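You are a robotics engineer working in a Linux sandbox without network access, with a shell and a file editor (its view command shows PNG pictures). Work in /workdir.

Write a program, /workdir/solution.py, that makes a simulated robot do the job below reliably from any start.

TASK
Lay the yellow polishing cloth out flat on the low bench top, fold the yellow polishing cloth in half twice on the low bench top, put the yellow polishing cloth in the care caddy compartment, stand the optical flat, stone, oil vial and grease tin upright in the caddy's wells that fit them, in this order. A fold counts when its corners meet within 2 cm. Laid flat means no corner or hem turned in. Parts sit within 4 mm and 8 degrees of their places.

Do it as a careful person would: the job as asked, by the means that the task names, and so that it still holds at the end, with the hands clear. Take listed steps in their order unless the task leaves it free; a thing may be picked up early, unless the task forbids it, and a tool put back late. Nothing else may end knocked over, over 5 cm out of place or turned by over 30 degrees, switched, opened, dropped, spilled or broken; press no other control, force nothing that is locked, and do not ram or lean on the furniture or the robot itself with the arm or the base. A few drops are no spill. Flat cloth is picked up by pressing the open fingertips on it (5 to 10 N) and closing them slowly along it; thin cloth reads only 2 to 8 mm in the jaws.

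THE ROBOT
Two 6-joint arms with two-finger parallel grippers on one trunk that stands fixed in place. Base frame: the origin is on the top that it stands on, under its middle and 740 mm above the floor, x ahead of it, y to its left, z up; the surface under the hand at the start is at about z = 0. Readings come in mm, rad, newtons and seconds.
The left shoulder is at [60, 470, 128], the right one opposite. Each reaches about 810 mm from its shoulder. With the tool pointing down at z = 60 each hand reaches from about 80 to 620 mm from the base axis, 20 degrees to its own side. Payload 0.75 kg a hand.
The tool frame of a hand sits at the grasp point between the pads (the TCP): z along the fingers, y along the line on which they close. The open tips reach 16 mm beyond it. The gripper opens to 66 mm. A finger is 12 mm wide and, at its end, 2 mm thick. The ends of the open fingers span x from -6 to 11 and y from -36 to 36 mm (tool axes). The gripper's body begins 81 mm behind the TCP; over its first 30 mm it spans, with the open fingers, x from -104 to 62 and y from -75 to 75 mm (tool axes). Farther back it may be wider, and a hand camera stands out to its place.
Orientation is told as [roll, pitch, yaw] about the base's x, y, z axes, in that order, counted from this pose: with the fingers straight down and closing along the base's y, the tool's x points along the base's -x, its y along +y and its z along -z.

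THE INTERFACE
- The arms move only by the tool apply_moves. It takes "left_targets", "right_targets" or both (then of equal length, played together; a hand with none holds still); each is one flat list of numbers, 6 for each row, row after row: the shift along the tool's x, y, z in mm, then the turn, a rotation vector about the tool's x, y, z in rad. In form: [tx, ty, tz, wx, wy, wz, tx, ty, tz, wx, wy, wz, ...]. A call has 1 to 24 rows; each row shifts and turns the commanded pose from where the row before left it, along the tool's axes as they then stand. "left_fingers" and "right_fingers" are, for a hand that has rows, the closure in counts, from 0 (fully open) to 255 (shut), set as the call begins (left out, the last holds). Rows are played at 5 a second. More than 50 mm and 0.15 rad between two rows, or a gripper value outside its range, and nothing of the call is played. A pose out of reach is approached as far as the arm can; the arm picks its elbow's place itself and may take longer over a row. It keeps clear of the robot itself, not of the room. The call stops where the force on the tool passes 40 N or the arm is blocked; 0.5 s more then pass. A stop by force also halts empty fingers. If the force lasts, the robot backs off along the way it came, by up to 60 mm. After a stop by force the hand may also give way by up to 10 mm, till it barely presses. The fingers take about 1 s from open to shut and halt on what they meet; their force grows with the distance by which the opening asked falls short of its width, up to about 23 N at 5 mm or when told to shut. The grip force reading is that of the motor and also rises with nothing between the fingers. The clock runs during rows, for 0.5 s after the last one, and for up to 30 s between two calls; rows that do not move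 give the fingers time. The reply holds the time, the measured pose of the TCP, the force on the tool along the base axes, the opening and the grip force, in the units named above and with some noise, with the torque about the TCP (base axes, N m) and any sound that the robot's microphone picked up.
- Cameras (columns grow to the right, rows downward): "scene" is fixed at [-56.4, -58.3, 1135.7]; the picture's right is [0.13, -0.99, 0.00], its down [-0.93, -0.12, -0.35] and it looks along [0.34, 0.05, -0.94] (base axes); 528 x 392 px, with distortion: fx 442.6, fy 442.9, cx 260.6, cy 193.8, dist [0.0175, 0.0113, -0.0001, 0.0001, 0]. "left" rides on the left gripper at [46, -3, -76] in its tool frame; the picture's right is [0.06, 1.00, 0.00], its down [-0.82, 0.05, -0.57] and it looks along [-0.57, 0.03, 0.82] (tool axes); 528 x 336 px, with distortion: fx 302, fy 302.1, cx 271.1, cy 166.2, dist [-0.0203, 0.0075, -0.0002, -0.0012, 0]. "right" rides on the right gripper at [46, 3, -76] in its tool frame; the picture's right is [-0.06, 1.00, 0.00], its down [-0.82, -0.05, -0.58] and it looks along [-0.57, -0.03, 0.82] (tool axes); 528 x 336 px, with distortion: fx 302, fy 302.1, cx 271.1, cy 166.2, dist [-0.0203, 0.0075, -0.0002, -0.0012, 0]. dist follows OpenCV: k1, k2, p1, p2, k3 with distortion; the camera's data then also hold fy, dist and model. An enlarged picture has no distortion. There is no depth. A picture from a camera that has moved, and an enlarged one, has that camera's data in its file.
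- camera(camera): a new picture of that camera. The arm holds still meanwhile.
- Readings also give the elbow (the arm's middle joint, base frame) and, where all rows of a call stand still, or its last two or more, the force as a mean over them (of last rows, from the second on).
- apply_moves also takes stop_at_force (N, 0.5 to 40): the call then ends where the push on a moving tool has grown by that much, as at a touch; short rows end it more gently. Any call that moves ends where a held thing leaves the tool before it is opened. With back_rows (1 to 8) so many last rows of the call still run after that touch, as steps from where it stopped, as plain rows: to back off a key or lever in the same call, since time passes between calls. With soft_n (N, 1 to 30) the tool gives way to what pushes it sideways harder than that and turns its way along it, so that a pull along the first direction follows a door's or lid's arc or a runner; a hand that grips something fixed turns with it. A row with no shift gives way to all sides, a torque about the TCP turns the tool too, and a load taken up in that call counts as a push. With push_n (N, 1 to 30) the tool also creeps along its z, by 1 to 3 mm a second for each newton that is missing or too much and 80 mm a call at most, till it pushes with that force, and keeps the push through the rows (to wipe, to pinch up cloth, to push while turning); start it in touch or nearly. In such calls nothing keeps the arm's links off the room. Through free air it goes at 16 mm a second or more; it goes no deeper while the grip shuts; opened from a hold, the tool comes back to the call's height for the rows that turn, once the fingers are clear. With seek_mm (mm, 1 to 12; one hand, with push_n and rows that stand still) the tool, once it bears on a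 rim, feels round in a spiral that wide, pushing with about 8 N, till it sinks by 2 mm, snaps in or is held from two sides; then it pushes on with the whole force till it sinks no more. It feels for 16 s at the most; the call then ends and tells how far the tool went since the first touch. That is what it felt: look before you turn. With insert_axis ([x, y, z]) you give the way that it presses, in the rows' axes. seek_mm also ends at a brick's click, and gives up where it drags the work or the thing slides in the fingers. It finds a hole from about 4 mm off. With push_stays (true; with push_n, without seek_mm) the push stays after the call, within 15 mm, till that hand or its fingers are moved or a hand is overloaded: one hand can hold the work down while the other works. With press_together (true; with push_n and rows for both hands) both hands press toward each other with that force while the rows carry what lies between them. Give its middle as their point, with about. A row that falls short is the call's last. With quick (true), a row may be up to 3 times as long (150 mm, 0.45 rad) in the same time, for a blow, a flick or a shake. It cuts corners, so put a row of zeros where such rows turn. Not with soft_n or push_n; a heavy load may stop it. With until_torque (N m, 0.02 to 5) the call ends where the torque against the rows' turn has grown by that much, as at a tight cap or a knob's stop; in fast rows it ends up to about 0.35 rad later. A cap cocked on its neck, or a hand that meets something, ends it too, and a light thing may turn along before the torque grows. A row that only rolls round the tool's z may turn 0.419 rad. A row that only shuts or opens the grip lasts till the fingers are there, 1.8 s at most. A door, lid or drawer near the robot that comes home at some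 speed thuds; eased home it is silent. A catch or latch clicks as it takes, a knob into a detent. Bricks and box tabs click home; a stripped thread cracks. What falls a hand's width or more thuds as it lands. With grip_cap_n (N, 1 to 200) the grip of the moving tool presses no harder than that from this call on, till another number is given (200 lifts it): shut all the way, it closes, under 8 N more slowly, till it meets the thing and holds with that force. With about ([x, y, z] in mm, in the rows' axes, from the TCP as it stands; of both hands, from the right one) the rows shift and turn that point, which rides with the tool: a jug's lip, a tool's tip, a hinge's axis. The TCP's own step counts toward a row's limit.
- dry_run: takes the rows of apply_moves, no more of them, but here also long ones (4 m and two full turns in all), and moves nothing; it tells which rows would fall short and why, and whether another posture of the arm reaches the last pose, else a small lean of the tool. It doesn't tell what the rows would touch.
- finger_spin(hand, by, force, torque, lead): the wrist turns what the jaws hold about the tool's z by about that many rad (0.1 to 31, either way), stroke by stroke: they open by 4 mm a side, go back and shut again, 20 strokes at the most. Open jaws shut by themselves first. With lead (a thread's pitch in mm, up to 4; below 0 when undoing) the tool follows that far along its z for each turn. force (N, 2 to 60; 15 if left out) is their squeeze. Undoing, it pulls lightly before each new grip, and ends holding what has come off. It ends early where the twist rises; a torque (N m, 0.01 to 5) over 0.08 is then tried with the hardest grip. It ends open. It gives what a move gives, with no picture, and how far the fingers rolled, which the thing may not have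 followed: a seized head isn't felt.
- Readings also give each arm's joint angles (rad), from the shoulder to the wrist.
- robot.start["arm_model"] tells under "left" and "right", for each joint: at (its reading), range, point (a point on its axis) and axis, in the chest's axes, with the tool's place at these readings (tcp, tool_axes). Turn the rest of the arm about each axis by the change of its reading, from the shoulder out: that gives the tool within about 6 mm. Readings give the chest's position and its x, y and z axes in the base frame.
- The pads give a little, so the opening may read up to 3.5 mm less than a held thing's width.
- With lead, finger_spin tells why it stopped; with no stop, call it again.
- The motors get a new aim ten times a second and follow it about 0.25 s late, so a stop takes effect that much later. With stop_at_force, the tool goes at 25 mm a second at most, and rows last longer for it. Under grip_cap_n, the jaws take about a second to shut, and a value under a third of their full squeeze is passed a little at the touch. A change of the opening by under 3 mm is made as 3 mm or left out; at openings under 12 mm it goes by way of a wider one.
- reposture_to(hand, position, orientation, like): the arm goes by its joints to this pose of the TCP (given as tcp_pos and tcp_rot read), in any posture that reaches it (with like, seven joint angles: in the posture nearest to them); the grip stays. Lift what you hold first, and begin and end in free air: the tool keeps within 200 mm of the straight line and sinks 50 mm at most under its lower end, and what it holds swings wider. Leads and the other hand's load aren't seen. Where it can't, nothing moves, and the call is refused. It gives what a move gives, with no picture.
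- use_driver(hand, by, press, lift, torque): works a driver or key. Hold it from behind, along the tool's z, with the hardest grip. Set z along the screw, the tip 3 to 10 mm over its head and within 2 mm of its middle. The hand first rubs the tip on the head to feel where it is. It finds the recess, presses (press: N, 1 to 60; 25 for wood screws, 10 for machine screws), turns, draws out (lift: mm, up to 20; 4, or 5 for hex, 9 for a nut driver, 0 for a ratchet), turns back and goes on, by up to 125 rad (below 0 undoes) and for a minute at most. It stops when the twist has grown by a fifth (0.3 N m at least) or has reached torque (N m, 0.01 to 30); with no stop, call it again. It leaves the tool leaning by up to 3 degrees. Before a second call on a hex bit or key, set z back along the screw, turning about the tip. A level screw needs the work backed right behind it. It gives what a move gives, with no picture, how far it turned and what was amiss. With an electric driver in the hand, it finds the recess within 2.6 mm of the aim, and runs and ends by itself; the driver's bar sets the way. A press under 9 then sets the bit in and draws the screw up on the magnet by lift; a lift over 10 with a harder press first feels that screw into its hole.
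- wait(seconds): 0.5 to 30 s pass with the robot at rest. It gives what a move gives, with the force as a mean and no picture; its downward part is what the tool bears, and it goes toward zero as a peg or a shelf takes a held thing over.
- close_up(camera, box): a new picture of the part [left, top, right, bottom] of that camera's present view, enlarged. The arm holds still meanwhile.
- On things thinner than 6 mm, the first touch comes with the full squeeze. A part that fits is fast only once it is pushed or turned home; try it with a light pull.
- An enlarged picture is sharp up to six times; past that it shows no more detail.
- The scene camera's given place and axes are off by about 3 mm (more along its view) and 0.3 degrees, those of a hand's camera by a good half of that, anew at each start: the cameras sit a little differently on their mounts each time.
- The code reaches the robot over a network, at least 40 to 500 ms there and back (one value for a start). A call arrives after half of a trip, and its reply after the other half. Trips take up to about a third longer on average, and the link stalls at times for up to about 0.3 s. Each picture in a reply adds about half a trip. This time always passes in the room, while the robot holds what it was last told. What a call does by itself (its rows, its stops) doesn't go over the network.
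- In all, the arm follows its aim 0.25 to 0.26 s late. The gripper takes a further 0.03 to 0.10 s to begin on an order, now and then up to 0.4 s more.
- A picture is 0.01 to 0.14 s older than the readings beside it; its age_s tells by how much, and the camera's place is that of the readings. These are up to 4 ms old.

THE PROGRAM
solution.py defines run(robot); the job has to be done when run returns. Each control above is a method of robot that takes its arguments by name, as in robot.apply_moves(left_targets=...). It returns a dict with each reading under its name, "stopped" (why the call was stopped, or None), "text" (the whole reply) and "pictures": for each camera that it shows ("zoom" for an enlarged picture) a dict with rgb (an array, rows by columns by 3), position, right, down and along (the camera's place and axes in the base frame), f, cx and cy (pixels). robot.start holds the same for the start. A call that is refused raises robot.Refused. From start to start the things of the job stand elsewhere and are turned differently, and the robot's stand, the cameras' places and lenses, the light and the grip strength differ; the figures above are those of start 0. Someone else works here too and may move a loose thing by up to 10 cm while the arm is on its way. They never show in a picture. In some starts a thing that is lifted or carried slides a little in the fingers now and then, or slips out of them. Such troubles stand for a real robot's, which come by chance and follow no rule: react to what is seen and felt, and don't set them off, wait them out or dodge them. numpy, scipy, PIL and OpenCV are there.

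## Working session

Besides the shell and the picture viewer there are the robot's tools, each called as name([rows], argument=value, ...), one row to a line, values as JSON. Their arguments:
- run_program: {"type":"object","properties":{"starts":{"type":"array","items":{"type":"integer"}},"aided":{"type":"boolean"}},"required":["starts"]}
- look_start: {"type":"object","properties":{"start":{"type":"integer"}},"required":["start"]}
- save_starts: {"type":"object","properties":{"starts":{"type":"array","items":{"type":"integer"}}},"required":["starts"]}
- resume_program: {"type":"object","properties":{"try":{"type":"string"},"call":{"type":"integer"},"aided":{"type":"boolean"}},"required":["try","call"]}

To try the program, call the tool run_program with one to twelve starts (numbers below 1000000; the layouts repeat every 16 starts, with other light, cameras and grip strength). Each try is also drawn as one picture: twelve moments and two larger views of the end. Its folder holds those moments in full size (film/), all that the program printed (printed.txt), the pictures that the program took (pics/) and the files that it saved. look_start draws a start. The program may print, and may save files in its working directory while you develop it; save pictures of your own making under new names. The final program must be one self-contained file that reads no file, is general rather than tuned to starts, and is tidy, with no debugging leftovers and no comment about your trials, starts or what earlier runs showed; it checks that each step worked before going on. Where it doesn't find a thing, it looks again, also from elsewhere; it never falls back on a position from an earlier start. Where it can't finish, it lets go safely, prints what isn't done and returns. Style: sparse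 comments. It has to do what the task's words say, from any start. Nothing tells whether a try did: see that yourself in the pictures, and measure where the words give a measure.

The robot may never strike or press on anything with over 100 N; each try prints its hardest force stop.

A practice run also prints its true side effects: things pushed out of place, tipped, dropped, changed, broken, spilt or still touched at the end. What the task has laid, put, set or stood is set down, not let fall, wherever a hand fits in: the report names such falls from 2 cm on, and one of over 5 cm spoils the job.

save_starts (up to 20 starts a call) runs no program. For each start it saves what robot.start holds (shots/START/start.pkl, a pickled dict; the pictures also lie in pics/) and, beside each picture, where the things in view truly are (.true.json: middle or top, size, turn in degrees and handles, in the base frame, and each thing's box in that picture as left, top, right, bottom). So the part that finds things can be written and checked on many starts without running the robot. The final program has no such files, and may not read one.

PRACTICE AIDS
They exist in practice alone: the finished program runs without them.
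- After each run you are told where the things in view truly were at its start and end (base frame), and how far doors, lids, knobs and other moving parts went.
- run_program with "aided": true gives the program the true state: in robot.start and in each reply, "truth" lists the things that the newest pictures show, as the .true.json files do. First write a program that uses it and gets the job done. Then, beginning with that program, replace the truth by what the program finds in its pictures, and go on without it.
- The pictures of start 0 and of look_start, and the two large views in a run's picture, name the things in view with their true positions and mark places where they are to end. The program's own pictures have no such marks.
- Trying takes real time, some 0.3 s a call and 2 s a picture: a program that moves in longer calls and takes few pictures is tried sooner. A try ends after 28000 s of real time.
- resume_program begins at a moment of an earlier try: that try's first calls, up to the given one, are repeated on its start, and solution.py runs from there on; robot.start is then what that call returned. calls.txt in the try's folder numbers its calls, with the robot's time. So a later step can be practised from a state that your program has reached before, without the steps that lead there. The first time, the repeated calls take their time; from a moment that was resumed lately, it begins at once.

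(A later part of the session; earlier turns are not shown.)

```bash
cd /workdir; cat src/40_cloth.py
```

```text
# ---------------------------------------------------------------- the cloth

SIDE = 313.0
PINCH = 48.0
INSET = 14.0
FOLD_X = 234.0
RAMP = 250.0
HANGS = 138.0
SKEW = 7.0
MEET = vec(-3, 12, 0)
STRIP_CORNER = vec(144, 14)
CLOTH_TIME = 5200.0
HANG = vec(340, 0, 580)
LAY = [(-25, 335), (-25, 282), (95, 238), (245, 75), (325, 22), (317, 4)]
DRAW = [(60, 350), (0, 300), (90, 262), (220, 200), (320, 100), (395, 14)]
# The second fold swings one end of the strip about its middle: bearing and rise in degrees, and slack.
ROLL = [(10, 3, 2), (25, 4, 4), (45, 4, 5), (67, 4, 5), (90, 4, 4), (105, 4, 3), (120, 6, 2), (135, 12, 1),
        (150, 22, 0), (163, 26, 0), (170, 20, 0), (176, 10, 0), (180, 0, 0)]


def sides_of(corners):
    return np.linalg.norm(corners - np.roll(corners, -1, 0), axis=1)


def farthest(A, B):
    return np.linalg.norm(A[:, None] - B, axis=2).max()


class Hold:
    """A place on a hem: u runs along the hem toward the other hold, v into the cloth."""

    def __init__(self, place, u, inside, skip=0.0):
        self.u, self.v = u, vec(-u[1], u[0]) * inside
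        self.place = place + skip * u

    def spot(self, outline, slant, margin):
        """Where to pinch a ridge that runs at this angle to the hem, with both fingers on the cloth."""
        c, s, half = abs(math.cos(slant)), abs(math.sin(slant)), PINCH / 2
        margin += 16 * s * c
        first = (self.place + self.u * (margin + max(INSET, half * s + 6 * c + 3))
                 + self.v * (margin + max(INSET, half * c + 6 * s + 3)))
        across = heading(bearing(self.u) + slant + math.pi / 2)[:2]
        for along, inward in sorted(itertools.product(range(0, 50, 4), (0, 3, 6)), key=lambda d: d[0] + 3 * d[1]):
            spot = first + along * self.u + inward * self.v
            if outline.covers(spot + np.outer((-1, 0, 1), across * (half + 2))).all():
                return spot
        return None


class Cloth:
    def __init__(self, bench):
        self.bench, self.rig = bench, bench.rig
        self.outline, self.top_corner, self.random = None, None, np.random.default_rng(0)
        taken = (bench.heights() > 0) & (MAP.points()[..., 0] > 150) & (MAP.points()[..., 1] > 60)
        taken &= MAP.fill(apply(bench.caddy, level(rectangle((0, 0), CADDY_HALF + 5)))) == 0
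        self.limit = float(np.clip(MAP.points()[taken][:, 1].min(initial=230), 85, 230))
        self.y, self.margin, self.way, self.drawn = min(self.limit - 195, -45), 0.0, 1, 0

    def make_room(self):
        """Tows the caddy to the right, clear of where the cloth is spread."""
        def aside():
            T = self.bench.caddy
            reach = apply(T, level(rectangle((0, 0), CADDY_HALF)))[:, 1].max() - T[1, 3]
            return flat_pose(np.clip(T[0, 3], 380, 410), min(T[1, 3], self.limit - 500 - reach), yaw_of(T))

        self.bench.slide_caddy(aside, 15.0)

    def look(self, z=2.0):
        rough = Outline(self.bench.overview())
        if rough.area < 5000:
            raise Failed("the cloth is not to be seen")
        self.outline = Outline(self.rig.zoom(np.vstack([level(rough.points + d, h) for d in (-35, 35) for h in (0, 10)])), z)
        return self.outline

    def pinch(self, goals, opening=PINCH, push=7, heights=(20, 8)):
        rig = self.rig
        rig.travel({h: shifted(T, 50 * UP) for h, T in goals.items()}, 140, fingers={h: opening for h in goals})
        # Pressing makes the soft arm creep away from its shoulder.
        rig.lower({h: shifted(T, 2.5 * unit(at(rig.arm[h].shoulder - T[:3, 3], 0))) for h, T in goals.items()}, heights)
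        rig.press({h: [None] * 7 for h in goals}, push)
        rig.press({h: [None] * 6 for h in goals}, push, {h: 0 for h in goals})
        log("  pinch", [(h, tip_of(rig.where(h)) - tip_of(T), rig.width(h)) for h, T in goals.items()])
        self.ease_off(goals)
        self.margin = 0.0 if self.holds(goals) else (self.margin + 4) % 16
        return self.holds(goals)

    def ease_off(self, hands):
        """Lifts the hands off the bench, into which they are still aimed after a push."""
        rig = self.rig
        for _ in range(2):
            if min(tip_of(rig.where(h))[2] for h in hands) < 8:
                rig.follow({h: [self.nudged(h, 26 * UP)] for h in hands}, 13)

    def nudged(self, hand, by):
        T = self.rig.where(hand)
        return stretch_to(self.rig.arm[hand], tip_of(T) + by, T[:3, :3], 588)

    def holds(self, hands):
        return all(self.rig.width(h) > 0.7 for h in hands)

    def let_go(self, hands, opening=36, away=(0, 0, 0)):
        self.rig.grip({h: opening for h in hands}, 3)
        self.rig.follow({h: [self.nudged(h, z * UP + np.multiply(away, z / 70)) for z in (25, 70)] for h in hands}, 20)

    def put_down(self, hands):
        """Lowers whatever the hands still hold onto the free bench, and lets go."""
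        rig = self.rig
        holding = [h for h in hands if self.holds([h])]
        for h in hands:
            if h not in holding:
                rig.grip({h: 36}, 2)
                rig.follow({h: [self.nudged(h, vec(0, 40 * np.sign(rig.arm[h].shoulder[1]), 60))]}, 25)
                rig.park(h)
        if len(holding) == 1 and tip_of(rig.where(holding[0]))[2] > 100:
            self.trail(holding[0])
        elif holding:
            floor = ndimage.maximum_filter(self.bench.heights(), 41)
            tips = {h: tip_of(rig.where(h)) for h in holding}
            rig.follow({h: [self.nudged(h, UP * min(0, MAP.sample(floor, [p])[0] + 25 - p[2]))] for h, p in tips.items()}, 25)
            self.let_go(holding)

    def abandon(self):
        self.put_down([h for h in HANDS if self.rig.width(h) < 12])

    def hanging(self, hand, tip):
        arm = self.rig.arm[hand]
        return stretch_to(arm, tip, pointing_down(bearing(tip - arm.shoulder)))

    def trail(self, hand):
        """Lays the cloth that hangs from one hand on the middle of the bench."""
        rig = self.rig
        z = max(tip_of(rig.where(hand))[2], 300)
        rig.follow({hand: [self.nudged(hand, 40 * UP)]}, 25)
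        rig.travel({hand: self.hanging(hand, vec(450, self.y, min(z, 420)))}, min(z, 420), 30)
        rig.follow({hand: [self.hanging(hand, vec(x, self.y, z)) for x, z in ((390, 200), (280, 30))]}, 25)
        self.let_go([hand])

    # ------------------------------------------------------------ bringing the corners out

    def lift_way(self, hand, T):
        """Poses that lift the cloth clear of the bench and let it hang over the middle."""
        arm, start = self.rig.arm[hand], tip_of(T)
        twist, out = wrap(bearing(-T[:3, 0]) - bearing(start - arm.shoulder)), at(start - arm.shoulder, 0)
        top = at(arm.shoulder + unit(out) * np.clip(norm(out), 330, 540), 520)
        stations = np.array([[*at(start, 40), twist], [*at(start, 200), 0.6 * twist], [*top, 0], [*HANG, 0]])
        marks = [a + (b - a) * s for a, b in zip(stations, stations[1:]) for s in (0, 0.25, 0.5, 0.75)] + [stations[-1]]
        return [stretch_to(arm, m[:3], pointing_down(bearing(m[:3] - arm.shoulder) + m[3])) for m in marks]

    def lift(self, tips):
        """Hangs the cloth from one hand, taking it near a tip of its outline."""
        heights, options = self.bench.heights("tray"), []
        for tip in tips:
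            spot = self.outline.hold_near(tip["at"], tip["inward"], PINCH + 32 + self.margin)
            worth = tip["own"] - tip["angle"] + 1.5 * self.random.random()
            for hand, off, flip, lean in itertools.product(HANDS, (-0.6, 0, 0.6), (0, math.pi), np.arange(-0.6, 0.61, 0.2)):
                arm, T = self.rig.arm[hand], tip_pose(at(spot, 0), leaning(bearing(tip["inward"]) + off + flip, lean))
                comfort = ease(arm, [T, shifted(T, 50 * UP)])
                if comfort > 0 and clearance(heights, T, PINCH) > 8:
                    options.append((worth + 4 * comfort - abs(lean) - 0.4 * abs(off) - 0.15 * abs(arm.inverse(T)[0][5]), hand, T))
        for _, hand, T in sorted(options, key=lambda option: -option[0])[:30]:
            way = self.lift_way(hand, T)
            if ease(self.rig.arm[hand], way) > 0:
                log(" lift", hand, tip_of(T))
                if self.pinch({hand: T}) and not self.rig.follow({hand: way}, 30) and self.holds([hand]):
                    return hand
                return self.put_down([hand])
        raise Failed("the cloth is out of reach")

    def catch(self, hand):
        """Takes the hanging cloth's lowest tip, which is one of its corners."""
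        rig, inward = self.rig, -np.sign(self.rig.arm[hand].shoulder[1])
        near, rays = at(HANG, 270), []
        for place, yaw, back in ((70, 78, 190), (118, 112, 160), (70, 78, 190)):
            T = tip_pose(near - back * heading(inward * math.radians(place)), leaning(inward * math.radians(yaw), 1.0))
            T = stretch_to(rig.arm[hand], tip_of(T), T[:3, :3], 590)
            rig.travel({hand: T}, 100, fingers={hand: FULL_OPEN})
            view = rig.look(hand, learn=False)
            seen = low_rays(view, near)
            dbg_low(view, seen)
            rays += [seen] if seen else []
            near = at(near, np.clip(seen[0][1][2], 160, 380) if seen else 380)
            if len(rays) == 2:
                break
        else:
            return False
        tips = [(p[2] + 2 * miss, p - UP * miss / 2) for p, miss in itertools.starmap(crossing, itertools.product(*rays))
                if miss < 50 and norm((p - HANG)[:2]) < 150]
        log("  catch", [crossing(*r) for r in itertools.product(*rays)])
        if not tips:
            return False
        tip = min(tips, key=lambda t: t[0])[1]
        for yaw in inward * np.radians((105, 95, 115, 85, 125)):
            way = [tip_pose(tip + 17 * UP + s * heading(yaw), leaning(yaw, 1.45)) for s in (-100, -60, -30, 20)]
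            if ease(rig.arm[hand], way) > 0:
                for T, step in zip(way, (30, 20, 16, 16)):
                    rig.follow({hand: [T]}, step)
                dbg_low(rig.look(hand, learn=False), [(0, tip)])
                rig.grip({hand: 0}, 6)
                log("  caught", rig.width(hand), tip_of(rig.where(hand)) - tip)
                return self.holds([hand])
        return False

    def draw_out(self):
        """Lays the cloth, which hangs between the hands, on the bench with its flaps trailing."""
        rig = self.rig
        gap = norm(tip_of(rig.where("left")) - tip_of(rig.where("right"))) + 30
        y, ways, self.way = min(self.y, self.limit - 55 - gap / 2), {}, -self.way
        for hand, side in zip(HANDS, (1, -1)):
            arm, now = rig.arm[hand], rig.where(hand)
            way = [stretch_to(arm, vec(360 + self.way * (s - 230), y + side * gap / 2, z), pointing_down(-side * 1.2))
                   for s, z in DRAW]
            ways[hand] = [rig.within_reach(hand, between(now, way[0], s)) for s in (0.25, 0.5, 0.75)] + way
        log("  draw", self.way, gap, y, [round(ease(rig.arm[h], ways[h]), 2) for h in HANDS])
        if rig.follow(ways, 22):
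            return self.put_down(HANDS)
        self.let_go(HANDS)

    def hand_over(self, giver):
        rig, taker, ways = self.rig, other(giver), {}
        for hand in HANDS:
            arm = rig.arm[hand]
            goal = self.hanging(hand, HANG + (0, 95 * np.sign(arm.shoulder[1]), -30))
            ways[hand] = [rig.within_reach(hand, between(rig.where(hand), goal, s)) for s in np.linspace(0.2, 1, 5)]
        rig.follow(ways, 25)
        rig.grip({giver: FULL_OPEN}, 4)
        rig.follow({giver: [ways[giver][-1] @ pose(-90 * UP, np.eye(3))], taker: [ways[taker][-1]]}, 25)
        return taker

    def shake_out(self, tips):
        """Hangs the cloth up, and gets hold of two places on it that lie far apart."""
        rig, hand = self.rig, self.lift(tips)
        needed = 315
        for twist in (0.0, 0.6, -0.6, 0.0, 0.5) if hand else ():
            T = self.hanging(hand, HANG)
            rig.follow({hand: [stretch_to(rig.arm[hand], HANG, turn(twist * UP) @ T[:3, :3])]}, 20, 0.08)
            rig.grip({hand: 0}, 4)
            if not self.holds([hand]):
                break
            if self.catch(other(hand)):
                if norm(tip_of(rig.where("left")) - tip_of(rig.where("right"))) > needed:
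                    return self.draw_out()
                log("  hand over")
                hand, needed = self.hand_over(hand), needed - 45
        if hand:
            self.put_down(HANDS)

    # ------------------------------------------------------------ two hands

    def hauls(self, grips, stations, slants=None):
        """Poses of both hands through stations (x, y, z, bearing from right to left, gap), from where they pinch."""
        tips = [tip_of(grips[h]) for h in HANDS]
        first = vec(*(tips[0] + tips[1])[:2] / 2, 30, bearing(tips[0] - tips[1]), norm(tips[0] - tips[1]))
        stations = [first + (0, 0, 60, 0, 0)] + [vec(*s) for s in stations]
        marks = [(first, 0.0)] + [(a + (b - a) * s, min(1.0, max(0.0, k - 1 + s)))
                                  for k, (a, b) in enumerate(zip([first] + stations, stations)) for s in (0.25, 0.5, 0.75, 1.0)]
        ways = {}
        for hand, side in zip(HANDS, (0.5, -0.5)):
            T, slant = grips[hand], (slants or {}).get(hand, 0.0)
            yaw, lean = bearing(-T[:3, 0]), math.asin(T[2, 0] * -1)
            ways[hand] = [stretch_to(self.rig.arm[hand], m[:3] + side * m[4] * heading(m[3]),
                                     leaning(yaw + m[3] - first[3] + slant * s, lean * (1 - s))) for m, s in marks]
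        return ways

    def spread_plan(self, holds, span):
        """Pinches at two holds, and the way on which the cloth is lifted, stretched and drawn out on the bench."""
        heights, best = self.bench.heights(), (-np.inf,)
        for pair in (holds, holds[::-1]):
            line = bearing(pair[0].place - pair[1].place)
            swing = wrap(math.pi / 2 - line)
            if abs(swing) > 2.0:
                continue
            options = []
            for hand, hold in zip(HANDS, pair):
                arm, found = self.rig.arm[hand], {0: [], math.pi: []}
                spots = {s: hold.spot(self.outline, s, self.margin) for s in np.radians((0, 30, -30, 60, -60, 90))}
                for slant, flip, lean in itertools.product(spots, found, np.arange(-0.7, 0.71, 0.175)):
                    if spots[slant] is None:
                        continue
                    T = tip_pose(at(spots[slant], 0), leaning(bearing(hold.u) + slant + flip, lean))
                    comfort = ease(arm, [T, shifted(T, 50 * UP)])
                    if comfort > 0 and clearance(heights, T, PINCH) > 8:
                        found[flip].append((4 * comfort - 0.6 * abs(lean) - 0.7 * abs(slant) - 0.08 * abs(arm.inverse(T)[0][5]),
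                                            T, (spots[slant] - hold.place) @ hold.u, slant, lean))
                options.append([o for some in found.values() for o in sorted(some, key=lambda option: -option[0])[:7]])
< truncated lines 287-329 >
..., 0, 3, 7, 12, 18, 24, 30)] for h in HANDS}
        rig.play(stroke, {h: 58 for h in HANDS}, push_n=6)
        self.ease_off(HANDS)
        self.let_go(HANDS, 58)
        self.drawn = way

    def smooth(self, corners, way):
        """Strokes the hem that was held outward with the shut fingertips, to draw out the pinches' ridge."""
        rig, lead = self.rig, corners[[2, 1] if way > 0 else [3, 0]]
        out = at(unit(lead.mean(0) - corners.mean(0)), 0)
        u = unit(at(lead[1] - lead[0], 0))
        goals = {h: shifted(stretch_to(rig.arm[h], at(p, 0) + 30 * s * u + 28 * out, leaning(bearing(s * u), 0)), -40 * out)
                 for h, p, s in zip(HANDS, lead, (1, -1))}
        rig.travel({h: shifted(T, 40 * UP) for h, T in goals.items()}, 130, fingers={h: 0 for h in HANDS})
        rig.lower(goals, (18, 7))
        rig.play({h: [None] * 5 for h in HANDS}, push_n=7)
        rig.follow({h: [self.nudged(h, 40 * out)] for h in HANDS}, 8, push_n=7)
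        self.ease_off(HANDS)
        self.let_go(HANDS, 0)

    def tauten(self, ends, insets, by):
        """Pins one corner with a fingertip and draws the opposite one away from it."""
        rig, order = self.rig, np.argsort(-ends[:, 1])
        d = unit(at(ends[order[0]] - ends[order[1]], 0))
        outward = dict(zip(HANDS, (d, -d)))
        goals = {h: self.hanging(h, at(ends[k], 0) - insets[k] * outward[h]) for h, k in zip(HANDS, order)}
        hand = min(HANDS, key=lambda h: outward[h][0])
        span = lambda: (tip_of(rig.where("left")) - tip_of(rig.where("right"))) @ d
        rig.travel({h: shifted(T, 40 * UP) for h, T in goals.items()}, 130, fingers={h: 0 for h in HANDS})
        rig.lower(goals, (18, 7))
        rig.press({h: [None] * 5 for h in HANDS}, 4)
        start, led = span(), 0.0
        for _ in range(8):
            step = min(start + by - span(), 6.0)
            if step < 0.7:
                break
            rig.play({hand: [self.nudged(hand, step * outward[hand])]})
            led += step
        rig.play({hand: [self.nudged(hand, 0.7 * (span() - start - led) * outward[hand])]})
        log("  tauten", round(by, 1), round(span() - start, 1))
        self.ease_off(HANDS)

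    def spreads(self, tips):
        """Pairs of holds on one hem, with the hem's length between them, the most promising first."""
        def hold(tip, way):
            hem = tip["hems"][way]
            return Hold(tip["at"], unit(hem[:70][-1] - hem[0]), way)

        options = []
        for a, way in itertools.product(tips, (1, -1)):
            hem, start = a["hems"][way], hold(a, way)
            length, back = norm(hem[-1] - hem[0]), unit(hem[-70:][0] - hem[-1])
            if length > 190:
                ends = [b for b in tips if norm(b["at"] - hem[-1]) < 25 and norm(b["at"] - a["at"]) > SIDE - 25]
                end = Hold(ends[0]["at"], back, -way) if ends else Hold(hem[-1], back, -way, 8.0)
                worth = length / 100 + 2 * a["own"] + sum(0.5 + 2 * b["own"] for b in ends[:1])
                options.append((worth, [start, end], SIDE if ends else norm(end.place - start.place)))
            for b in tips:
                gap = b["at"] - a["at"]
                if way > 0 and min(a["own"], b["own"]) > 0.5 and 140 < norm(gap) < SIDE + 12:
                    end = hold(b, -1)
                    facing = min(start.u @ unit(gap), -end.u @ unit(gap))
                    if facing > 0.2:
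                        options.append((norm(gap) / 200 + facing + 2 * (a["own"] + b["own"]), [start, end], SIDE))
        options = [(worth + 0.4 * self.random.random(), *rest) for worth, *rest in options]
        return sorted((o for o in options if o[0] > 4.2 - 2.5 * self.outline.area / SIDE ** 2), key=lambda option: -option[0])

    def step(self):
        tips = self.outline.tips()
        for worth, holds, span in self.spreads(tips)[:5]:
            plan = self.spread_plan(holds, span)
            log(" pair", round(worth, 1), holds[0].place, holds[1].place, round(span), bool(plan))
            if plan:
                log("  plan", self.info, self.margin)
                return self.spread(*plan)
        self.shake_out(tips)

    def laid_out(self, corners, gaps):
        """Whether the cloth lies roughly open, and square to the robot."""
        sides, mid = sides_of(corners), corners.mean(0)
        return (sides.min() > 275 and sides.max() < 330 and gaps.max() < 38 and self.outline.area > 0.86 * SIDE ** 2
                and abs(mid[0] - 340) < 85 and abs(mid[1] - self.y) < 50 and abs(bearing(corners[1] - corners[0])) < 0.35)

    def flatten(self):
        """Works on the cloth till it lies flat, with no corner or hem turned in; returns its corners."""
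        tried = []
        while self.rig.state["time_s"] < CLOTH_TIME:
            corners, gaps = self.look().quadrangle()
            sides, drawn, self.drawn = sides_of(corners), self.drawn, 0
            short = SIDE * math.sqrt(2) + vec(SKEW, -SKEW) - np.linalg.norm(corners[:2] - corners[2:], axis=1)
            worst = gaps.argmax()
            dbg_state(self, corners, gaps, sides, short)
            if not self.laid_out(corners, gaps):
                tried.clear()
                self.step()
            elif drawn and sides.min() < 305:
                log(" smooth")
                self.smooth(corners, drawn)
            elif gaps[worst] > 9.3 and ("comb", worst) not in tried:
                tried.append(("comb", worst))
                log(" comb", worst)
                self.comb(corners, gaps, worst)
            elif gaps[worst] > (9.3 if "tauten" in tried else 12.5):
                tried.clear()
                log(" turn over", worst)
                self.turn_over(corners, worst)
            elif sides.min() > 298 and "tauten" not in tried:
                tried.append("tauten")
                self.tauten(corners[::2], np.maximum(gaps[::2] + 13, 20), (short[0] - short[1]) / 2 + np.clip(short.mean(), 0, 3) + 3.5)
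            elif sides.min() > 302:
                return corners
            else:
                tried.clear()
                self.step()
        raise Failed("the cloth does not come to lie flat")

    # ------------------------------------------------------------ folding

    def halve(self, corners, way, end, spare):
        """Lifts the cloth by a ridge across it and lays it down double, the lower layer longer by twice spare."""
        rig, near, far = self.rig, level(corners[[3, 0]]), level(corners[[2, 1]])
        ends = (near + far) / 2 - way * spare * unit((far - near).sum(0))
        u = unit(ends[1] - ends[0])
        grips = {h: tip_pose(p + s * INSET * u, leaning(bearing(-s * u), 0)) for h, p, s in zip(HANDS, ends, (1, -1))}
        gap, leg = norm(ends[1] - ends[0]) - 2 * INSET, HANGS + spare
        stations = [(way * (end - ends[:, 0].mean()), leg + 22), (RAMP, leg + 22), (RAMP - 8, leg + 6), (RAMP - 130, leg - 26), (45, 42), (0, 13)]
        ways = self.hauls(grips, [(end - way * back, self.y, z, math.pi / 2, gap) for back, z in stations])
        if (not self.pinch(grips) or rig.follow({h: w[1:13] for h, w in ways.items()}, 16) or st(rig, "hung")
                or rig.follow({h: w[16:17] for h, w in ways.items()}, 16) or st(rig, "ramp")
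                or rig.follow({h: w[17:] for h, w in ways.items()}, 16) or not self.holds(HANDS)):
            return self.put_down(HANDS)
        st(rig, "laid")
        return True

    def turn_over(self, corners, k):
        """Doubles the cloth so that a corner which is turned under lies upside down, opens it, and spreads the cloth anew."""
        way = np.sign(corners[k, 0] - corners[:, 0].mean())
        if self.halve(corners, way, 335 + 95 * way, 38.0):
            self.let_go(HANDS, away=(12 * way, 0, 0))
            corners, gaps = self.look().quadrangle()
            dbg_state(self, corners, gaps, sides_of(corners), 0)
            if 9.3 < gaps[k ^ 1] < 38:
                self.comb(corners, gaps, k ^ 1)

    def comb(self, corners, gaps, k):
        """Holds the cloth down with one finger while the other skims outward over a corner that is turned up."""
        rig, d, options = self.rig, at(unit(unit(corners[k - 1] - corners[k]) + unit(corners[k - 3] - corners[k])), 0), []
        start = at(corners[k], 0) + (2 * gaps[k] + 10) * d
        for hand, flip, lean in itertools.product(HANDS, (1, -1), np.arange(-0.6, 0.61, 0.15)):
            T = tip_pose(start, turn(0.06 * np.cross(UP, d)) @ leaning(bearing(d) + flip * math.pi / 2, lean))
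            comfort = ease(rig.arm[hand], [T, shifted(T, 50 * UP), shifted(T, -40 * d)])
            if comfort > 0 and clearance(self.bench.heights(), T, FULL_OPEN) > 8:
                options.append((4 * comfort - abs(lean) - 0.1 * abs(rig.arm[hand].inverse(T)[0][5]), hand, T))
        if not options:
            return
        _, hand, T = max(options, key=lambda option: option[0])
        rig.travel({hand: shifted(T, 50 * UP)}, 130, fingers={hand: 6})
        rig.lower({hand: T}, (20, 7))
        rig.press({hand: [None] * 5}, 4)
        rig.press({hand: [self.nudged(hand, -s * d) for s in (12, 20, 26, 31, 35, 35)]}, 4, {hand: FULL_OPEN})
        self.ease_off([hand])

    def roll(self, end):
        """Swings the strip's right end, which the hand still holds, about the strip's middle and onto this place."""
        rig, start = self.rig, tip_of(self.rig.where("right"))
        mid, out, way = at(start + end, 24) / 2, at(start - end, 0) / 2, []
        for a, rise, slack in ROLL:
            a, rise = bearing(out) + math.radians(a), math.radians(rise)
            tip = mid + (norm(out) - slack) * (math.cos(rise) * heading(a) + math.sin(rise) * UP)
            way.append(stretch_to(rig.arm["right"], tip, leaning(a, 0)))
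        if rig.follow({"right": way}, 15):
            return self.put_down(["right"])
        rig.follow({"right": way[-1:]}, 10)
        st(rig, "rolled")
        self.let_go(["right"], 26, away=(-45, 0, 0))
        return True

    def mismatch(self, toward, z=0.0):
        """How far apart the corners of the folded cloth are, which lie toward this bearing; endless if it is no neat square."""
        outline = self.look(z + 4)
        _, size, angle = cv2.minAreaRect(outline.points.astype(np.float32))
        first = toward - math.pi / 4
        first += wrap(math.radians(angle) - first, math.pi / 2)
        tips = outline.layer_corners([heading(first + a)[:2] for a in (0, math.pi / 2)], z + 5)
        self.top_corner = at(tips[0], z + 5)
        dbg_fold(self, tips, size, z)
        if min(size) < 140 or outline.area < 0.22 * SIDE ** 2:
            return math.inf
        # A top layer that overshoots hides the corners under it, but makes the square larger.
        return max(farthest(tips, tips), 2 * max(size) - SIDE - 8)

    def curl(self, view):
        """How high the top corner stands up, from how far it sticks out in this slanting view across the cloth."""
        top = self.top_corner
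        outline, up, ahead = Outline(view, top[2]), self.outline.view.eye - top, unit(at(top - view.eye, 0))
        if outline.area < 5000:
            return 0.0
        reach = ((level(outline.points) - view.eye) @ ahead).max()
        return max(0.0, (reach - (top - view.eye) @ ahead) / (reach / (view.eye - top)[2] + up @ ahead / up[2]))

    def fold(self, within):
        """Lays the cloth flat and folds it twice; returns whether its corners meet."""
        rig, corners = self.rig, self.flatten()
        st(rig, "flat")
        if not self.halve(corners, -1, FOLD_X, 0.0):
            return False
        end = tip_of(rig.where("left"))
        self.let_go(["left"], away=(-12, 0, 0))
        rig.park("left")
        st(rig, "left")
        strip = Outline(rig.zoom(level(rectangle(end[:2] + (100, -30), 100))), 3.0)
        lower = strip.layer_corners(np.eye(2), 3.0) if strip.area > 5000 else np.zeros((1, 2))
        dbg_strip(self, strip, lower, end)
        if farthest(lower, lower) > within or farthest(lower, end[None, :2] + STRIP_CORNER) > 22:
            return self.let_go(["right"], away=(-12, 0, 0))
        return self.roll(end + MEET) and self.mismatch(math.pi / 4) < within

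    def stow(self):
        """Tows the folded cloth by its closed corner, low over the caddy's wall and into the compartment.

        Returns the bearing toward which its corners then lie."""
        rig, arm, caddy = self.rig, self.rig.arm["right"], self.bench.find_caddy()
        closed = min(self.look(4).tips(), key=lambda t: t["at"].sum())["at"]
        d = unit(at(self.outline.mid - closed, 0))
        start, mid = at(closed, 0) + (17 + self.margin / 2) * d, apply(caddy, level(TRAY_MID))
        way = max((caddy[:3, :3] @ heading(a) for a in np.radians((45, 135, 225, 315))), key=lambda w: w @ unit(mid - start))
        end, way = mid + 96 * way, heading(bearing(way) - 0.09)
        yaw, twist = bearing(d), wrap(bearing(-way) - bearing(d))
        back, entry = start - 30 * d, end - 284 * way
        stations = [(at(start - 10 * d, 30), 0, -0.15), (at(back, 65), 0, -0.3)]
        stations += [(at(back + (entry - back) * s, 65), s, -0.3) for s in (0.25, 0.5, 0.75, 1.0)]
        stations += [(at(end - 60 * way, 65), 1, -0.3), (at(end - 20 * way, 25), 1, -0.15), (at(end, 8), 1, 0)]
        poses = [stretch_to(arm, p, leaning(yaw + twist * s, lean)) for p, s, lean in stations]
        if (not self.pinch({"right": tip_pose(start, leaning(yaw, 0))}, 56, 3, (26, 14, 6))
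                or rig.follow({"right": poses[:2]}, 14)):
            self.put_down(["right"])
            return yaw
        if rig.follow({"right": poses[2:7]}, 19) or rig.follow({"right": poses[7:]}, 12):
            self.put_down(["right"])
        else:
            self.let_go(["right"], 50)
        return bearing(-way)

    def in_tray(self):
        """Whether the cloth, as last seen, lies within the compartment's walls."""
        P = apply(inv(self.bench.find_caddy()), level(self.outline.points))[:, :2]
        log("  inside", TRAY_HALF - abs(P - TRAY_MID).max())
        return abs(P - TRAY_MID).max() < TRAY_HALF + 4

    def still_stowed(self):
        outline = self.look(CADDY_FLOOR + 4)
        return outline.area < 0.32 * SIDE ** 2 and norm(outline.mid - self.bench.tray().mean(0)[:2]) < 45

    def put_away(self):
        """One go at flattening, folding and stowing the cloth; returns whether it lies well folded in the compartment."""
        within = 17.5 + 2.0 * self.rig.state["time_s"] / CLOTH_TIME
        self.make_room()
        if not self.fold(within):
            return False
        for _ in range(3):
            toward = self.stow()
            aslant = self.rig.look("right")
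            apart = self.mismatch(toward, CADDY_FLOOR)
            if apart > within + 0.5:
                break
            if self.in_tray():
                dbg_curl(self, aslant)
                return True
            if abs(toward - math.pi / 4) > 0.4:
                break
        return False
```

```bash
cd /workdir; sed -n 284,332p src/40_cloth.py; cat src/60_run.py
```

```text
                        found[flip].append((4 * comfort - 0.6 * abs(lean) - 0.7 * abs(slant) - 0.08 * abs(arm.inverse(T)[0][5]),
                                            T, (spots[slant] - hold.place) @ hold.u, slant, lean))
                options.append([o for some in found.values() for o in sorted(some, key=lambda option: -option[0])[:7]])
            pairs = sorted(itertools.product(*options), key=lambda p: -p[0][0] - p[1][0])
            for left, right in [p for p in pairs if hands_apart(p[0][1], p[1][1]) > 14][:60]:
                score = left[0] + right[0] - 0.15 * abs(swing)
                if score <= best[0]:
                    break
                grips = {"left": left[1], "right": right[1]}
                now = tip_of(left[1]) - tip_of(right[1])
                end = bearing(now) + wrap(math.pi / 2 - bearing(now))
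                slants = {h: wrap(bearing(now * s) - bearing(hold.u)) for h, hold, s in zip(HANDS, pair, (-1, 1))}
                gap = max(span - left[2] - right[2], norm(now) - 10)
                way = -np.sign(np.cross(at(pair[0].u, 0), at(pair[0].v, 0))[2])
                x = 350 - 205 * way
                ways = self.hauls(grips, [(x + 90 * way, self.y, 240, end, max(norm(now), min(gap, norm(now) + 50)))]
                                  + [(x + s * way, self.y, z, end, gap) for s, z in LAY], slants)
                if (all(ease(self.rig.arm[h], ways[h]) > 0 for h in HANDS)
                        and min(map(hands_apart, *ways.values())) > 10):
                    best = (score, grips, ways, way)
                    self.info = (np.degrees([left[3], right[3]]), np.array([left[4], right[4]]), way, np.degrees(swing).round())
        return best[1:]

    def slackened(self, ways, reached):
        """The hands' ways, drawn together if the taut cloth has held them back."""
        gaps = [tip_of(A) - tip_of(B) for A, B in zip(*ways.values())]
        gap = norm(tip_of(self.rig.where("left")) - tip_of(self.rig.where("right")))
        log("   gap", round(norm(gaps[reached])), round(gap))
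        if norm(gaps[reached]) < gap + 18:
            return ways
        return {h: [self.rig.within_reach(h, shifted(T, side * unit(d) * min(0.0, gap - norm(d)))) for T, d in zip(ways[h], gaps)]
                for h, side in zip(HANDS, (0.5, -0.5))}

    def spread(self, grips, ways, way):
        rig = self.rig
        if not self.pinch(grips):
            return self.put_down(HANDS)
        for first, last in ((1, 9), (9, 13), (13, -4)):
            stopped = rig.follow({h: w[first:last] for h, w in ways.items()}, 25)
            ways = self.slackened(ways, last - 1)
            if stopped and last < 0 or not self.holds(HANDS):
                return self.put_down(HANDS)
        st(rig, "down")
        rig.follow({h: w[-1:] for h, w in ways.items()}, 8)
        rig.play({h: [None] * 4 for h in HANDS}, push_n=6)
        stroke = {h: [self.nudged(h, (s * way, 0, 0)) for s in (0, 0, 3, 7, 12, 18, 24, 30)] for h in HANDS}
        rig.play(stroke, {h: 58 for h in HANDS}, push_n=6)
        self.ease_off(HANDS)
        self.let_go(HANDS, 58)


# ---------------------------------------------------------------- the job

TROUBLE = (Failed, ValueError, IndexError, cv2.error)
GOALS = {"cloth": "cloth laid flat, folded and put in the compartment", **{name: name + " in its well" for name in PARTS},
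         "caddy": "caddy in its place"}


def clear(rig, put_down):
    """Sets down whatever the hands hold, and takes them off the bench."""
    def back_off():
        for hand in HANDS:
            rig.grip({hand: FULL_OPEN}, 5)
            rig.call("apply_moves", **{hand + "_targets": [*(25 * rig.reading(hand)[2, :3]), 0, 0, 0] * 3})

    for way_out in (put_down, put_down, back_off):
        try:
            way_out()
            return rig.park()
        except TROUBLE as trouble:
            log("CLEAR", trouble)


def persist(rig, step, tries, put_down=lambda: None):
    """Repeats a step, which returns False or raises Failed if it did not work."""
    reason = None
    for _ in range(tries):
        try:
            if step() is not False:
                return
            reason = "it did not come out right"
        except TROUBLE as trouble:
            dbg_trouble()
            reason = trouble
            clear(rig, put_down)
    raise Failed(reason)


def run(robot):
    rig = Rig(robot)
    bench = Bench(rig)
    parts, done = Parts(bench), set()

    def seat_all():
        for name in PARTS:
            if name not in done:
                persist(rig, lambda: parts.seat(name), 3, parts.abandon)
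                done.add(name)
                dbg_done(rig, name)

    def bring_back():
        bench.slide_caddy(lambda: bench.home)
        done.add("caddy")
        if not cloth.still_stowed():
            done.discard("cloth")
        bench.filled = [name for name in bench.filled if parts.seated(name)]
        done.difference_update(set(PARTS) - set(bench.filled))

    try:
        persist(rig, bench.calibrate, 3)
        persist(rig, bench.survey, 3)
        cloth = Cloth(bench)
        persist(rig, cloth.put_away, 30, cloth.abandon)
        done.add("cloth")
        dbg_done(rig, "cloth")
        try:
            seat_all()
        finally:
            persist(rig, bring_back, 3)
        seat_all()
        persist(rig, rig.park, 2)
    except Failed as failure:
        print("Stopped:", failure)
    undone = [words for key, words in GOALS.items() if key not in done]
    print("Not done: " + "; ".join(undone) if undone else "Done.")
```

```bash
cd /workdir; cat src/20_see.py
```

```text
# ---------------------------------------------------------------- finding things

BENCH = Grid((0, -760), (720, 640), 4.0)
CADDY_HALF = vec(115, 150)
CADDY_TOP, CADDY_FLOOR = 22.0, 5.0
TRAY_MID, TRAY_HALF = vec(0, -35), 108.4
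WELLS = {"flat": (vec(-84.1, 112), 23.3), "stone": (vec(-21.3, 112), vec(10.5, 26.5)),
         "vial": (vec(30.5, 112), 15.3), "tin": (vec(88.4, 112), 19.3)}


def white_of(view):
    """The bench top's colour in this picture."""
    top = BENCH.warp(view, view.rgb)[20:140, 70:320].reshape(-1, 3).astype(float)
    top = top[top.min(1) > 40]
    top = top[np.ptp(top, axis=1) < 0.3 * top.mean(1)]
    if len(top) < 30:
        return np.full(3, 200.0)
    return np.median(top[top.mean(1) >= np.percentile(top.mean(1), 40)], axis=0)


def hsv_of(view):
    return cv2.split(cv2.cvtColor((view.rgb / view.white).astype(np.float32), cv2.COLOR_RGB2HSV))


def yellow_in(view):
    hue, sat, val = hsv_of(view)
    return (hue >= 35) & (hue < 66) & (sat > 0.42) & (val > 0.16)


def rectangle(mid, half):
    return np.asarray(mid, float) + np.array([[-1, -1], [1, -1], [1, 1], [-1, 1]]) * half


def circle(mid, radius, count=32):
    a = np.linspace(0, 2 * math.pi, count, endpoint=False)
    return np.asarray(mid, float) + radius * np.c_[np.cos(a), np.sin(a)]


def level(P, z=0.0):
    P = np.asarray(P, float)
    return np.concatenate([P[..., :2], np.full(P.shape[:-1] + (1,), z)], -1)


def flat_pose(x, y, yaw, z=0.0):
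    return pose(vec(x, y, z), turn([0, 0, yaw]))


def yaw_of(T):
    return bearing(T[:3, 0])


def along_outline(polygon, spacing=6.0, skip=3.0):
    """Points on a counter-clockwise polygon's sides, and the sides' outward normals."""
    points, normals = [], []
    for a, b in zip(polygon, np.roll(polygon, -1, 0)):
        d, length = unit(b - a), norm(b - a)
        marks = np.linspace(skip, length - skip, max(2, int(length / spacing))) if length > 3 * skip else [length / 2]
        points += [a + d * s for s in marks]
        normals += [(d[1], -d[0])] * len(marks)
    return np.array(points), np.array(normals)


def best_match(layers, reach, yaws):
    """The level pose at which painted patterns fit top views best; layers are (top view, paint(grid, pose))."""
    n = math.ceil(reach / BENCH.cell)
    patch = Grid(-np.full(2, n * BENCH.cell), np.full(2, (n + 0.5) * BENCH.cell), BENCH.cell)
    best = (-np.inf, None)
    for yaw in yaws:
        T = flat_pose(0, 0, yaw)
        score = sum(cv2.filter2D(top, -1, paint(patch, T).astype(np.float32), borderType=cv2.BORDER_CONSTANT)
                    for top, paint in layers)
        _, most, _, cell = cv2.minMaxLoc(score)
        if most > best[0]:
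            best = (most, flat_pose(*BENCH.to_world(cell), yaw))
    return best[0] * BENCH.cell ** 2, best[1]


def edge_offsets(view, uv, normals, reach, darker=False):
    """How far (px) along each normal the strongest edge lies, and how strong it is."""
    steps = np.arange(-reach - 1, reach + 1.01, 0.5)
    path = (uv[:, None] + normals[:, None] * steps[:, None]).astype(np.float32)
    profile = np.sqrt(cv2.remap(view.rgb.astype(np.float32, copy=False), path[..., 0], path[..., 1], cv2.INTER_LINEAR))
    slope = ndimage.gaussian_filter1d(profile, 1.6, axis=1, order=1)
    strength = (np.maximum(-slope.sum(2), 0) / 1.7 if darker else np.linalg.norm(slope, axis=2))[:, 1:-1]
    steps = steps[1:-1]
    i = np.argmax(strength * np.exp(-0.5 * (steps / reach) ** 2), axis=1).clip(1, len(steps) - 2)
    a, b, c = (strength[np.arange(len(i)), i + k] for k in (-1, 0, 1))
    inside = ((path > 1) & (path < [view.w - 2, view.h - 2])).all((1, 2))
    peak = (b >= a) & (b >= c) & inside
    return steps[i] + 0.25 * ((a - c) / np.minimum(a - 2 * b + c, -1e-6)).clip(-2, 2), b * peak


def fit_edges(views, edges, x, spread, reaches, darker=False):
    """Moves the parameters x till edges(x, view) -> (points, tangents, shifts by x) lie on the pictures' edges.

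    Returns them with the share of points that found their edge."""
    start, x, share = np.array(x, float), np.array(x, float), 0.0
    for reach in reaches:
        rows, misses, total = [], [], 0
        for view in views:
            P, N, shift = edges(x, view)
            uv = view.project(P)
            keep = view.shows(uv) & ((P - view.eye) @ view.T[:3, 2] > 20)
            if keep.sum() < 4:
                continue
            P, N, shift, uv = P[keep], N[keep], shift[keep], uv[keep]
            tangent = view.project(P + N) - uv
            n = tangent[:, ::-1] * [1, -1] / np.linalg.norm(tangent, axis=1, keepdims=True).clip(1e-6)
            scale = np.median(view.K[0, 0] / ((P - view.eye) @ view.T[:3, 2]))
            offset, strength = edge_offsets(view, uv, n, max(2.0, reach * scale), darker)
            slopes = np.stack([((view.project(P + 0.01 * shift[:, k]) - uv) * n).sum(1) / 0.01
                               for k in range(len(x))], 1)
            good = strength > 0.12
            rows.append(slopes[good] / scale)
            misses.append(offset[good] / scale)
            total += len(P)
        if not rows or sum(map(len, misses)) < 8:
            return x, 0.0
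        A, y, step = np.vstack(rows), np.concatenate(misses), np.zeros(len(x))
        for _ in range(6):
            w = 4 / (1 + ((y - A @ step) / max(0.4, reach / 4)) ** 2)
            step = np.linalg.solve(A.T @ (A * w[:, None]) + np.diag(1 / np.square(spread)),
                                   A.T @ (w * y) + (start - x) / np.square(spread))
        x += step
        share = (abs(y - A @ step) < 0.8).sum() / total
    return x, share


def well_outline(name):
    mid, size = WELLS[name]
    return rectangle(mid, size) if name == "stone" else circle(mid, size, 40)


def paint_caddy(grid, T, wood):
    place = lambda polygon: apply(T, level(polygon))
    holes = grid.fill(place(rectangle(TRAY_MID, TRAY_HALF)))
    wells = sum(grid.fill(place(well_outline(name))) for name in WELLS)
    top = grid.fill(place(rectangle((0, 0), CADDY_HALF))) - 1.0 * holes - wells
    around = grid.fill(place(rectangle((0, 0), CADDY_HALF + 16))) - top - holes - wells
    return 2 * top - 0.4 * holes - 2 * wells if wood else holes + 2 * wells - top - around


def guess_caddy(view):
    hue, sat, val = hsv_of(view)
    wood = ((hue > 8) & (hue < 35) & (val > 0.5)) * np.clip((sat - 0.05) / 0.1, 0, 1)
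    lining = np.maximum(((hue > 66) & (hue < 190) & (val < 0.65)) * np.clip((sat - 0.04) / 0.08, 0, 1), yellow_in(view))
    layers = [(BENCH.warp(view, image.astype(np.float32), CADDY_TOP), lambda g, T, w=image is wood: paint_caddy(g, T, w))
              for image in (wood, lining)]
    score, T = best_match(layers, 215, np.radians(np.arange(0, 360, 4)))
    return T if score > 40000 else None


def fit_caddy(views, T, filled=(), reaches=(9, 6, 3, 2, 1.5), stretch=1e-4):
    """Fits the caddy to the rims of its empty hollows and its far sides; returns its pose, the fit's share and its scale."""
    hollows = [rectangle(TRAY_MID, TRAY_HALF)] + [well_outline(name) for name in WELLS if name not in filled]
    rims, normals = (np.vstack(a) for a in zip(*(along_outline(hollow, 4.0, 2.0) for hollow in hollows)))
    sides, outward = along_outline(rectangle((0, 0), CADDY_HALF), 4.0, 10.0)

    def edges(x, view):
        M = flat_pose(*x[:3])
        far = ((apply(inv(M), view.eye)[:2] - sides) * outward).sum(1) < 0
        P, N = (level(np.vstack(a)) @ M[:3, :3].T for a in ((rims, sides[far]), (normals, outward[far])))
        return (x[3] * P + at(x, CADDY_TOP), np.cross(UP, N),
                np.stack([P * 0 + (1, 0, 0), P * 0 + (0, 1, 0), np.cross(UP, P), P], 1))

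    x, share = fit_edges(views, edges, [*T[:2, 3], yaw_of(T), 1.0], (10, 10, 0.1, stretch), reaches, darker=True)
    return flat_pose(*x[:3]), share, x[3]


class Outline:
    """The cloth's outline on the bench."""

    def __init__(self, view, z=2.0):
        self.view, self.grid = view, Grid((-40, -760), (740, 640), 1.0)
        yellow = self.grid.warp(view, yellow_in(view).astype(np.float32), z) > 0.5
        mask = cv2.morphologyEx(yellow.astype(np.uint8), cv2.MORPH_CLOSE, disc(2))
        contours = cv2.findContours(mask, cv2.RETR_EXTERNAL, cv2.CHAIN_APPROX_NONE)[0]
        contour = max(contours, key=cv2.contourArea, default=None)
        self.area = 0.0 if contour is None else cv2.contourArea(contour)
        if self.area < 500:
            return
        self.mask = cv2.drawContours(np.zeros_like(mask), [contour], 0, 1, -1)
        P = ndimage.gaussian_filter1d(self.grid.to_world(contour[:, 0]), 1.0, axis=0, mode="wrap")
        P = np.vstack([P, P[:1]])[::1 if cv2.contourArea(P.astype(np.float32), True) > 0 else -1]
        run = np.r_[0, np.cumsum(np.linalg.norm(np.diff(P, axis=0), axis=1))]
        self.points = np.c_[tuple(np.interp(np.arange(0, run[-1]), run, P[:, k]) for k in (0, 1))]
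        self.mid = self.grid.to_world(np.argwhere(self.mask).mean(0)[::-1])

    def covers(self, P):
        return self.grid.sample(self.mask, P) > 0.5

    def angles(self, near, far):
        """The inner angle at each point, between the stretches from near to far mm on either side."""
        a, b = (np.roll(self.points, k * far, 0) - np.roll(self.points, k * near, 0) for k in (-1, 1))
        return (np.arctan2(b[:, 1], b[:, 0]) - np.arctan2(a[:, 1], a[:, 0])) % (2 * math.pi), a, b

    def lying_flat(self):
        """Where the outline casts no shade, as a hem on the bench does not and a fold does."""
        along = np.roll(self.points, -4, 0) - np.roll(self.points, 4, 0)
        out = along[:, ::-1] * [1, -1] / np.linalg.norm(along, axis=1, keepdims=True).clip(1e-6)
        grey = (self.grid.warp(self.view, self.view.rgb) / self.view.white).mean(2).astype(np.float32)
        near = np.median([self.grid.sample(grey, self.points + out * d) for d in (4, 5, 6, 7)], axis=0)
        gap = cv2.distanceTransform(1 - self.mask, cv2.DIST_L2, 3)
        bare = ((gap > 16) & (gap < 50) & (grey > 0.7)).astype(np.float32)
        bench = cv2.blur(grey * bare, (81, 81)) / (cv2.blur(bare, (81, 81)) + 1e-6)
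        shade = 1 - near / self.grid.sample(bench, self.points).clip(0.5)
        return np.clip((0.14 - ndimage.median_filter(shade, 15, mode="wrap")) / 0.08, 0, 1)

    def hem(self, i, way, flat):
        """The stretch of outline that runs straight and flat from point i."""
        order = (i + way * np.arange(min(len(self.points) // 2, 335))) % len(self.points)
        P, flat, end = self.points[order], flat[order], 30
        for k in range(30, len(P), 3):
            d = unit(P[k] - P[0])
            if abs((P[:k] - P[0]) @ [d[1], -d[0]]).max() > 5.0 + 0.025 * k:
                break
            if flat[:k].mean() > 0.6 and (flat[k - 20:k].mean() > 0.5 or k > 270):
                end = k
        return P[:end]

    def tips(self):
        """The outline's convex corners, with how much (0 to 1) each looks like one of the cloth's own."""
        close, wide = self.angles(0, 9)[0], self.angles(0, 24)[0]
        sides, a, _ = self.angles(5, 30)
        bend, flat, found = close + wide, self.lying_flat(), []
        for i in np.flatnonzero((bend == ndimage.minimum_filter1d(bend, 41, mode="wrap")) & (wide < 2.5)):
            lying = [flat[(i + way * np.arange(4, 34)) % len(flat)].mean() for way in (1, -1)]
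            doubt = 2.5 * abs(sides[i] - math.pi / 2) + 3.3 * max(close[i], 1.5) - 0.9 * min(lying) - 2.1 * max(lying)
            own = 1 / (1 + math.exp(doubt - 5.5))
            found.append({"at": self.points[i], "angle": sides[i], "own": own,
                          "inward": turn([0, 0, sides[i] / 2])[:2, :2] @ unit(a[i]),
                          "hems": {way: self.hem(i, way, flat) for way in (1, -1)}})
        return found

    def quadrangle(self):
        """Where the outline's four sides meet, counter-clockwise from the near right, and how far the cloth stays from there."""
        box = cv2.boxPoints(cv2.minAreaRect(self.points.astype(np.float32))).astype(float)
        lines = []
        for a, b in zip(box, np.roll(box, -1, 0)):
            d, length = unit(b - a), norm(b - a)
            s, off = (self.points - a) @ d, abs((self.points - a) @ [d[1], -d[0]])
            side = self.points[(s > 0.15 * length) & (s < 0.85 * length) & (off < 30)]
            line = cv2.fitLine(side.astype(np.float32), cv2.DIST_HUBER, 1.0, 0.01, 0.001).ravel() if len(side) > 20 else (*d, *a)
            lines.append(np.cross([line[2], line[3], 1.0], [line[2] + line[0], line[3] + line[1], 1.0]))
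        meet = np.cross(np.roll(lines, 1, 0), lines)
        corners = meet[:, :2] / np.where(abs(meet[:, 2:]) > 0.1, meet[:, 2:], 0.1)
        corners = np.array(sorted(corners, key=lambda corner: bearing(corner - self.mid)))
        return corners, np.linalg.norm(self.points - corners[:, None], axis=2).min(1)

    def layer_corners(self, sides, z):
        """The corners that show where a folded cloth's hems end in these directions: the top layer's, and any that stick out."""
        light = np.log(self.grid.warp(self.view, self.view.rgb, z)[..., :2].sum(2) + 1.0) - 0.3 * (self.mask == 0)
        reach = self.points @ np.transpose(sides)
        outermost, lines = (reach @ [[1, 3], [3, 1]]).argmax(0), []
        corner = np.linalg.solve(sides, reach[outermost].max(0))
        along, offsets, slopes = np.arange(8.0, 70.0), np.arange(-8.0, 44.0, 0.5), np.arange(-0.24, 0.25, 0.02)
        for u, n in (sides, sides[::-1]):
            P = corner - along[:, None] * u - (offsets[:, None, None] + slopes[:, None] * (along - 40))[..., None] * n
            shade = self.grid.sample(light, P - 1.2 * n) - self.grid.sample(light, P + 1.2 * n)
            shade = np.minimum(np.median(shade, 2), 0.15 * np.tanh(shade / 0.15).mean(2))
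            best = shade.max(1)
            i = np.flatnonzero((best == ndimage.maximum_filter1d(best, 11)) & (best >= min(0.045, best.max())))[-1]
            lines.append(np.cross(*level(P[i, shade[i].argmax(), [0, -1]], 1.0)))
        top, bend = np.cross(*lines), self.angles(0, 5)[0]
        sharp = (bend == ndimage.minimum_filter1d(bend, 11, mode="wrap")) & (bend < 2.3)
        sharp[outermost] = True
        return np.vstack([top[:2] / top[2], self.points[sharp & (np.linalg.norm(self.points - corner, axis=1) < 70)]])

    def hold_near(self, tip, toward, span):
        """Where fingers span mm apart, closing across the direction toward, find cloth near this tip."""
        side, offsets = vec(-toward[1], toward[0]), np.arange(-90.0, 91.0)
        for inset in range(20, 80, 2):
            line = tip + inset * toward + offsets[:, None] * side
            room = ndimage.minimum_filter1d(self.covers(line).astype(np.uint8), int(span) + 4) > 0
            room &= abs(offsets) < span / 2
            if room.any():
                return line[room][np.argmin(abs(offsets[room]))]
        return tip + 40 * toward


def low_rays(view, near):
    """Rays to the lowest tips of the hanging cloth, the lowest first; near is a point about under it."""
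    mask = cv2.morphologyEx(yellow_in(view).astype(np.uint8), cv2.MORPH_OPEN, np.ones((2, 2), np.uint8))
    contours = cv2.findContours(mask, cv2.RETR_EXTERNAL, cv2.CHAIN_APPROX_NONE)[0]
    uv = max(contours, key=cv2.contourArea, default=np.zeros((0, 1, 2)))[:, 0].astype(float)
    if len(uv) < 120:
        return []
    rays, ahead = view.rays(ndimage.gaussian_filter1d(uv, 1.5, axis=0, mode="wrap")), unit(at(near - view.eye, 0))
    P = view.eye + rays * ((near - view.eye) @ ahead / (rays @ ahead))[:, None]
    z = P[:, 2]
    low = np.flatnonzero((z == ndimage.minimum_filter1d(z, 41, mode="wrap")) & (z < z.min() + 45))
    return [(view.eye, P[i]) for i in low[np.argsort(z[low])]]


def crossing(a, b):
    """Where two rays, each given by two points, pass closest, and by how much they miss."""
    u, v = unit(a[1] - a[0]), unit(b[1] - b[0])
    s, t = np.linalg.lstsq(np.c_[u, -v], b[0] - a[0], rcond=None)[0]
    p, q = a[0] + s * u, b[0] + t * v
    return (p + q) / 2, norm(p - q)
```

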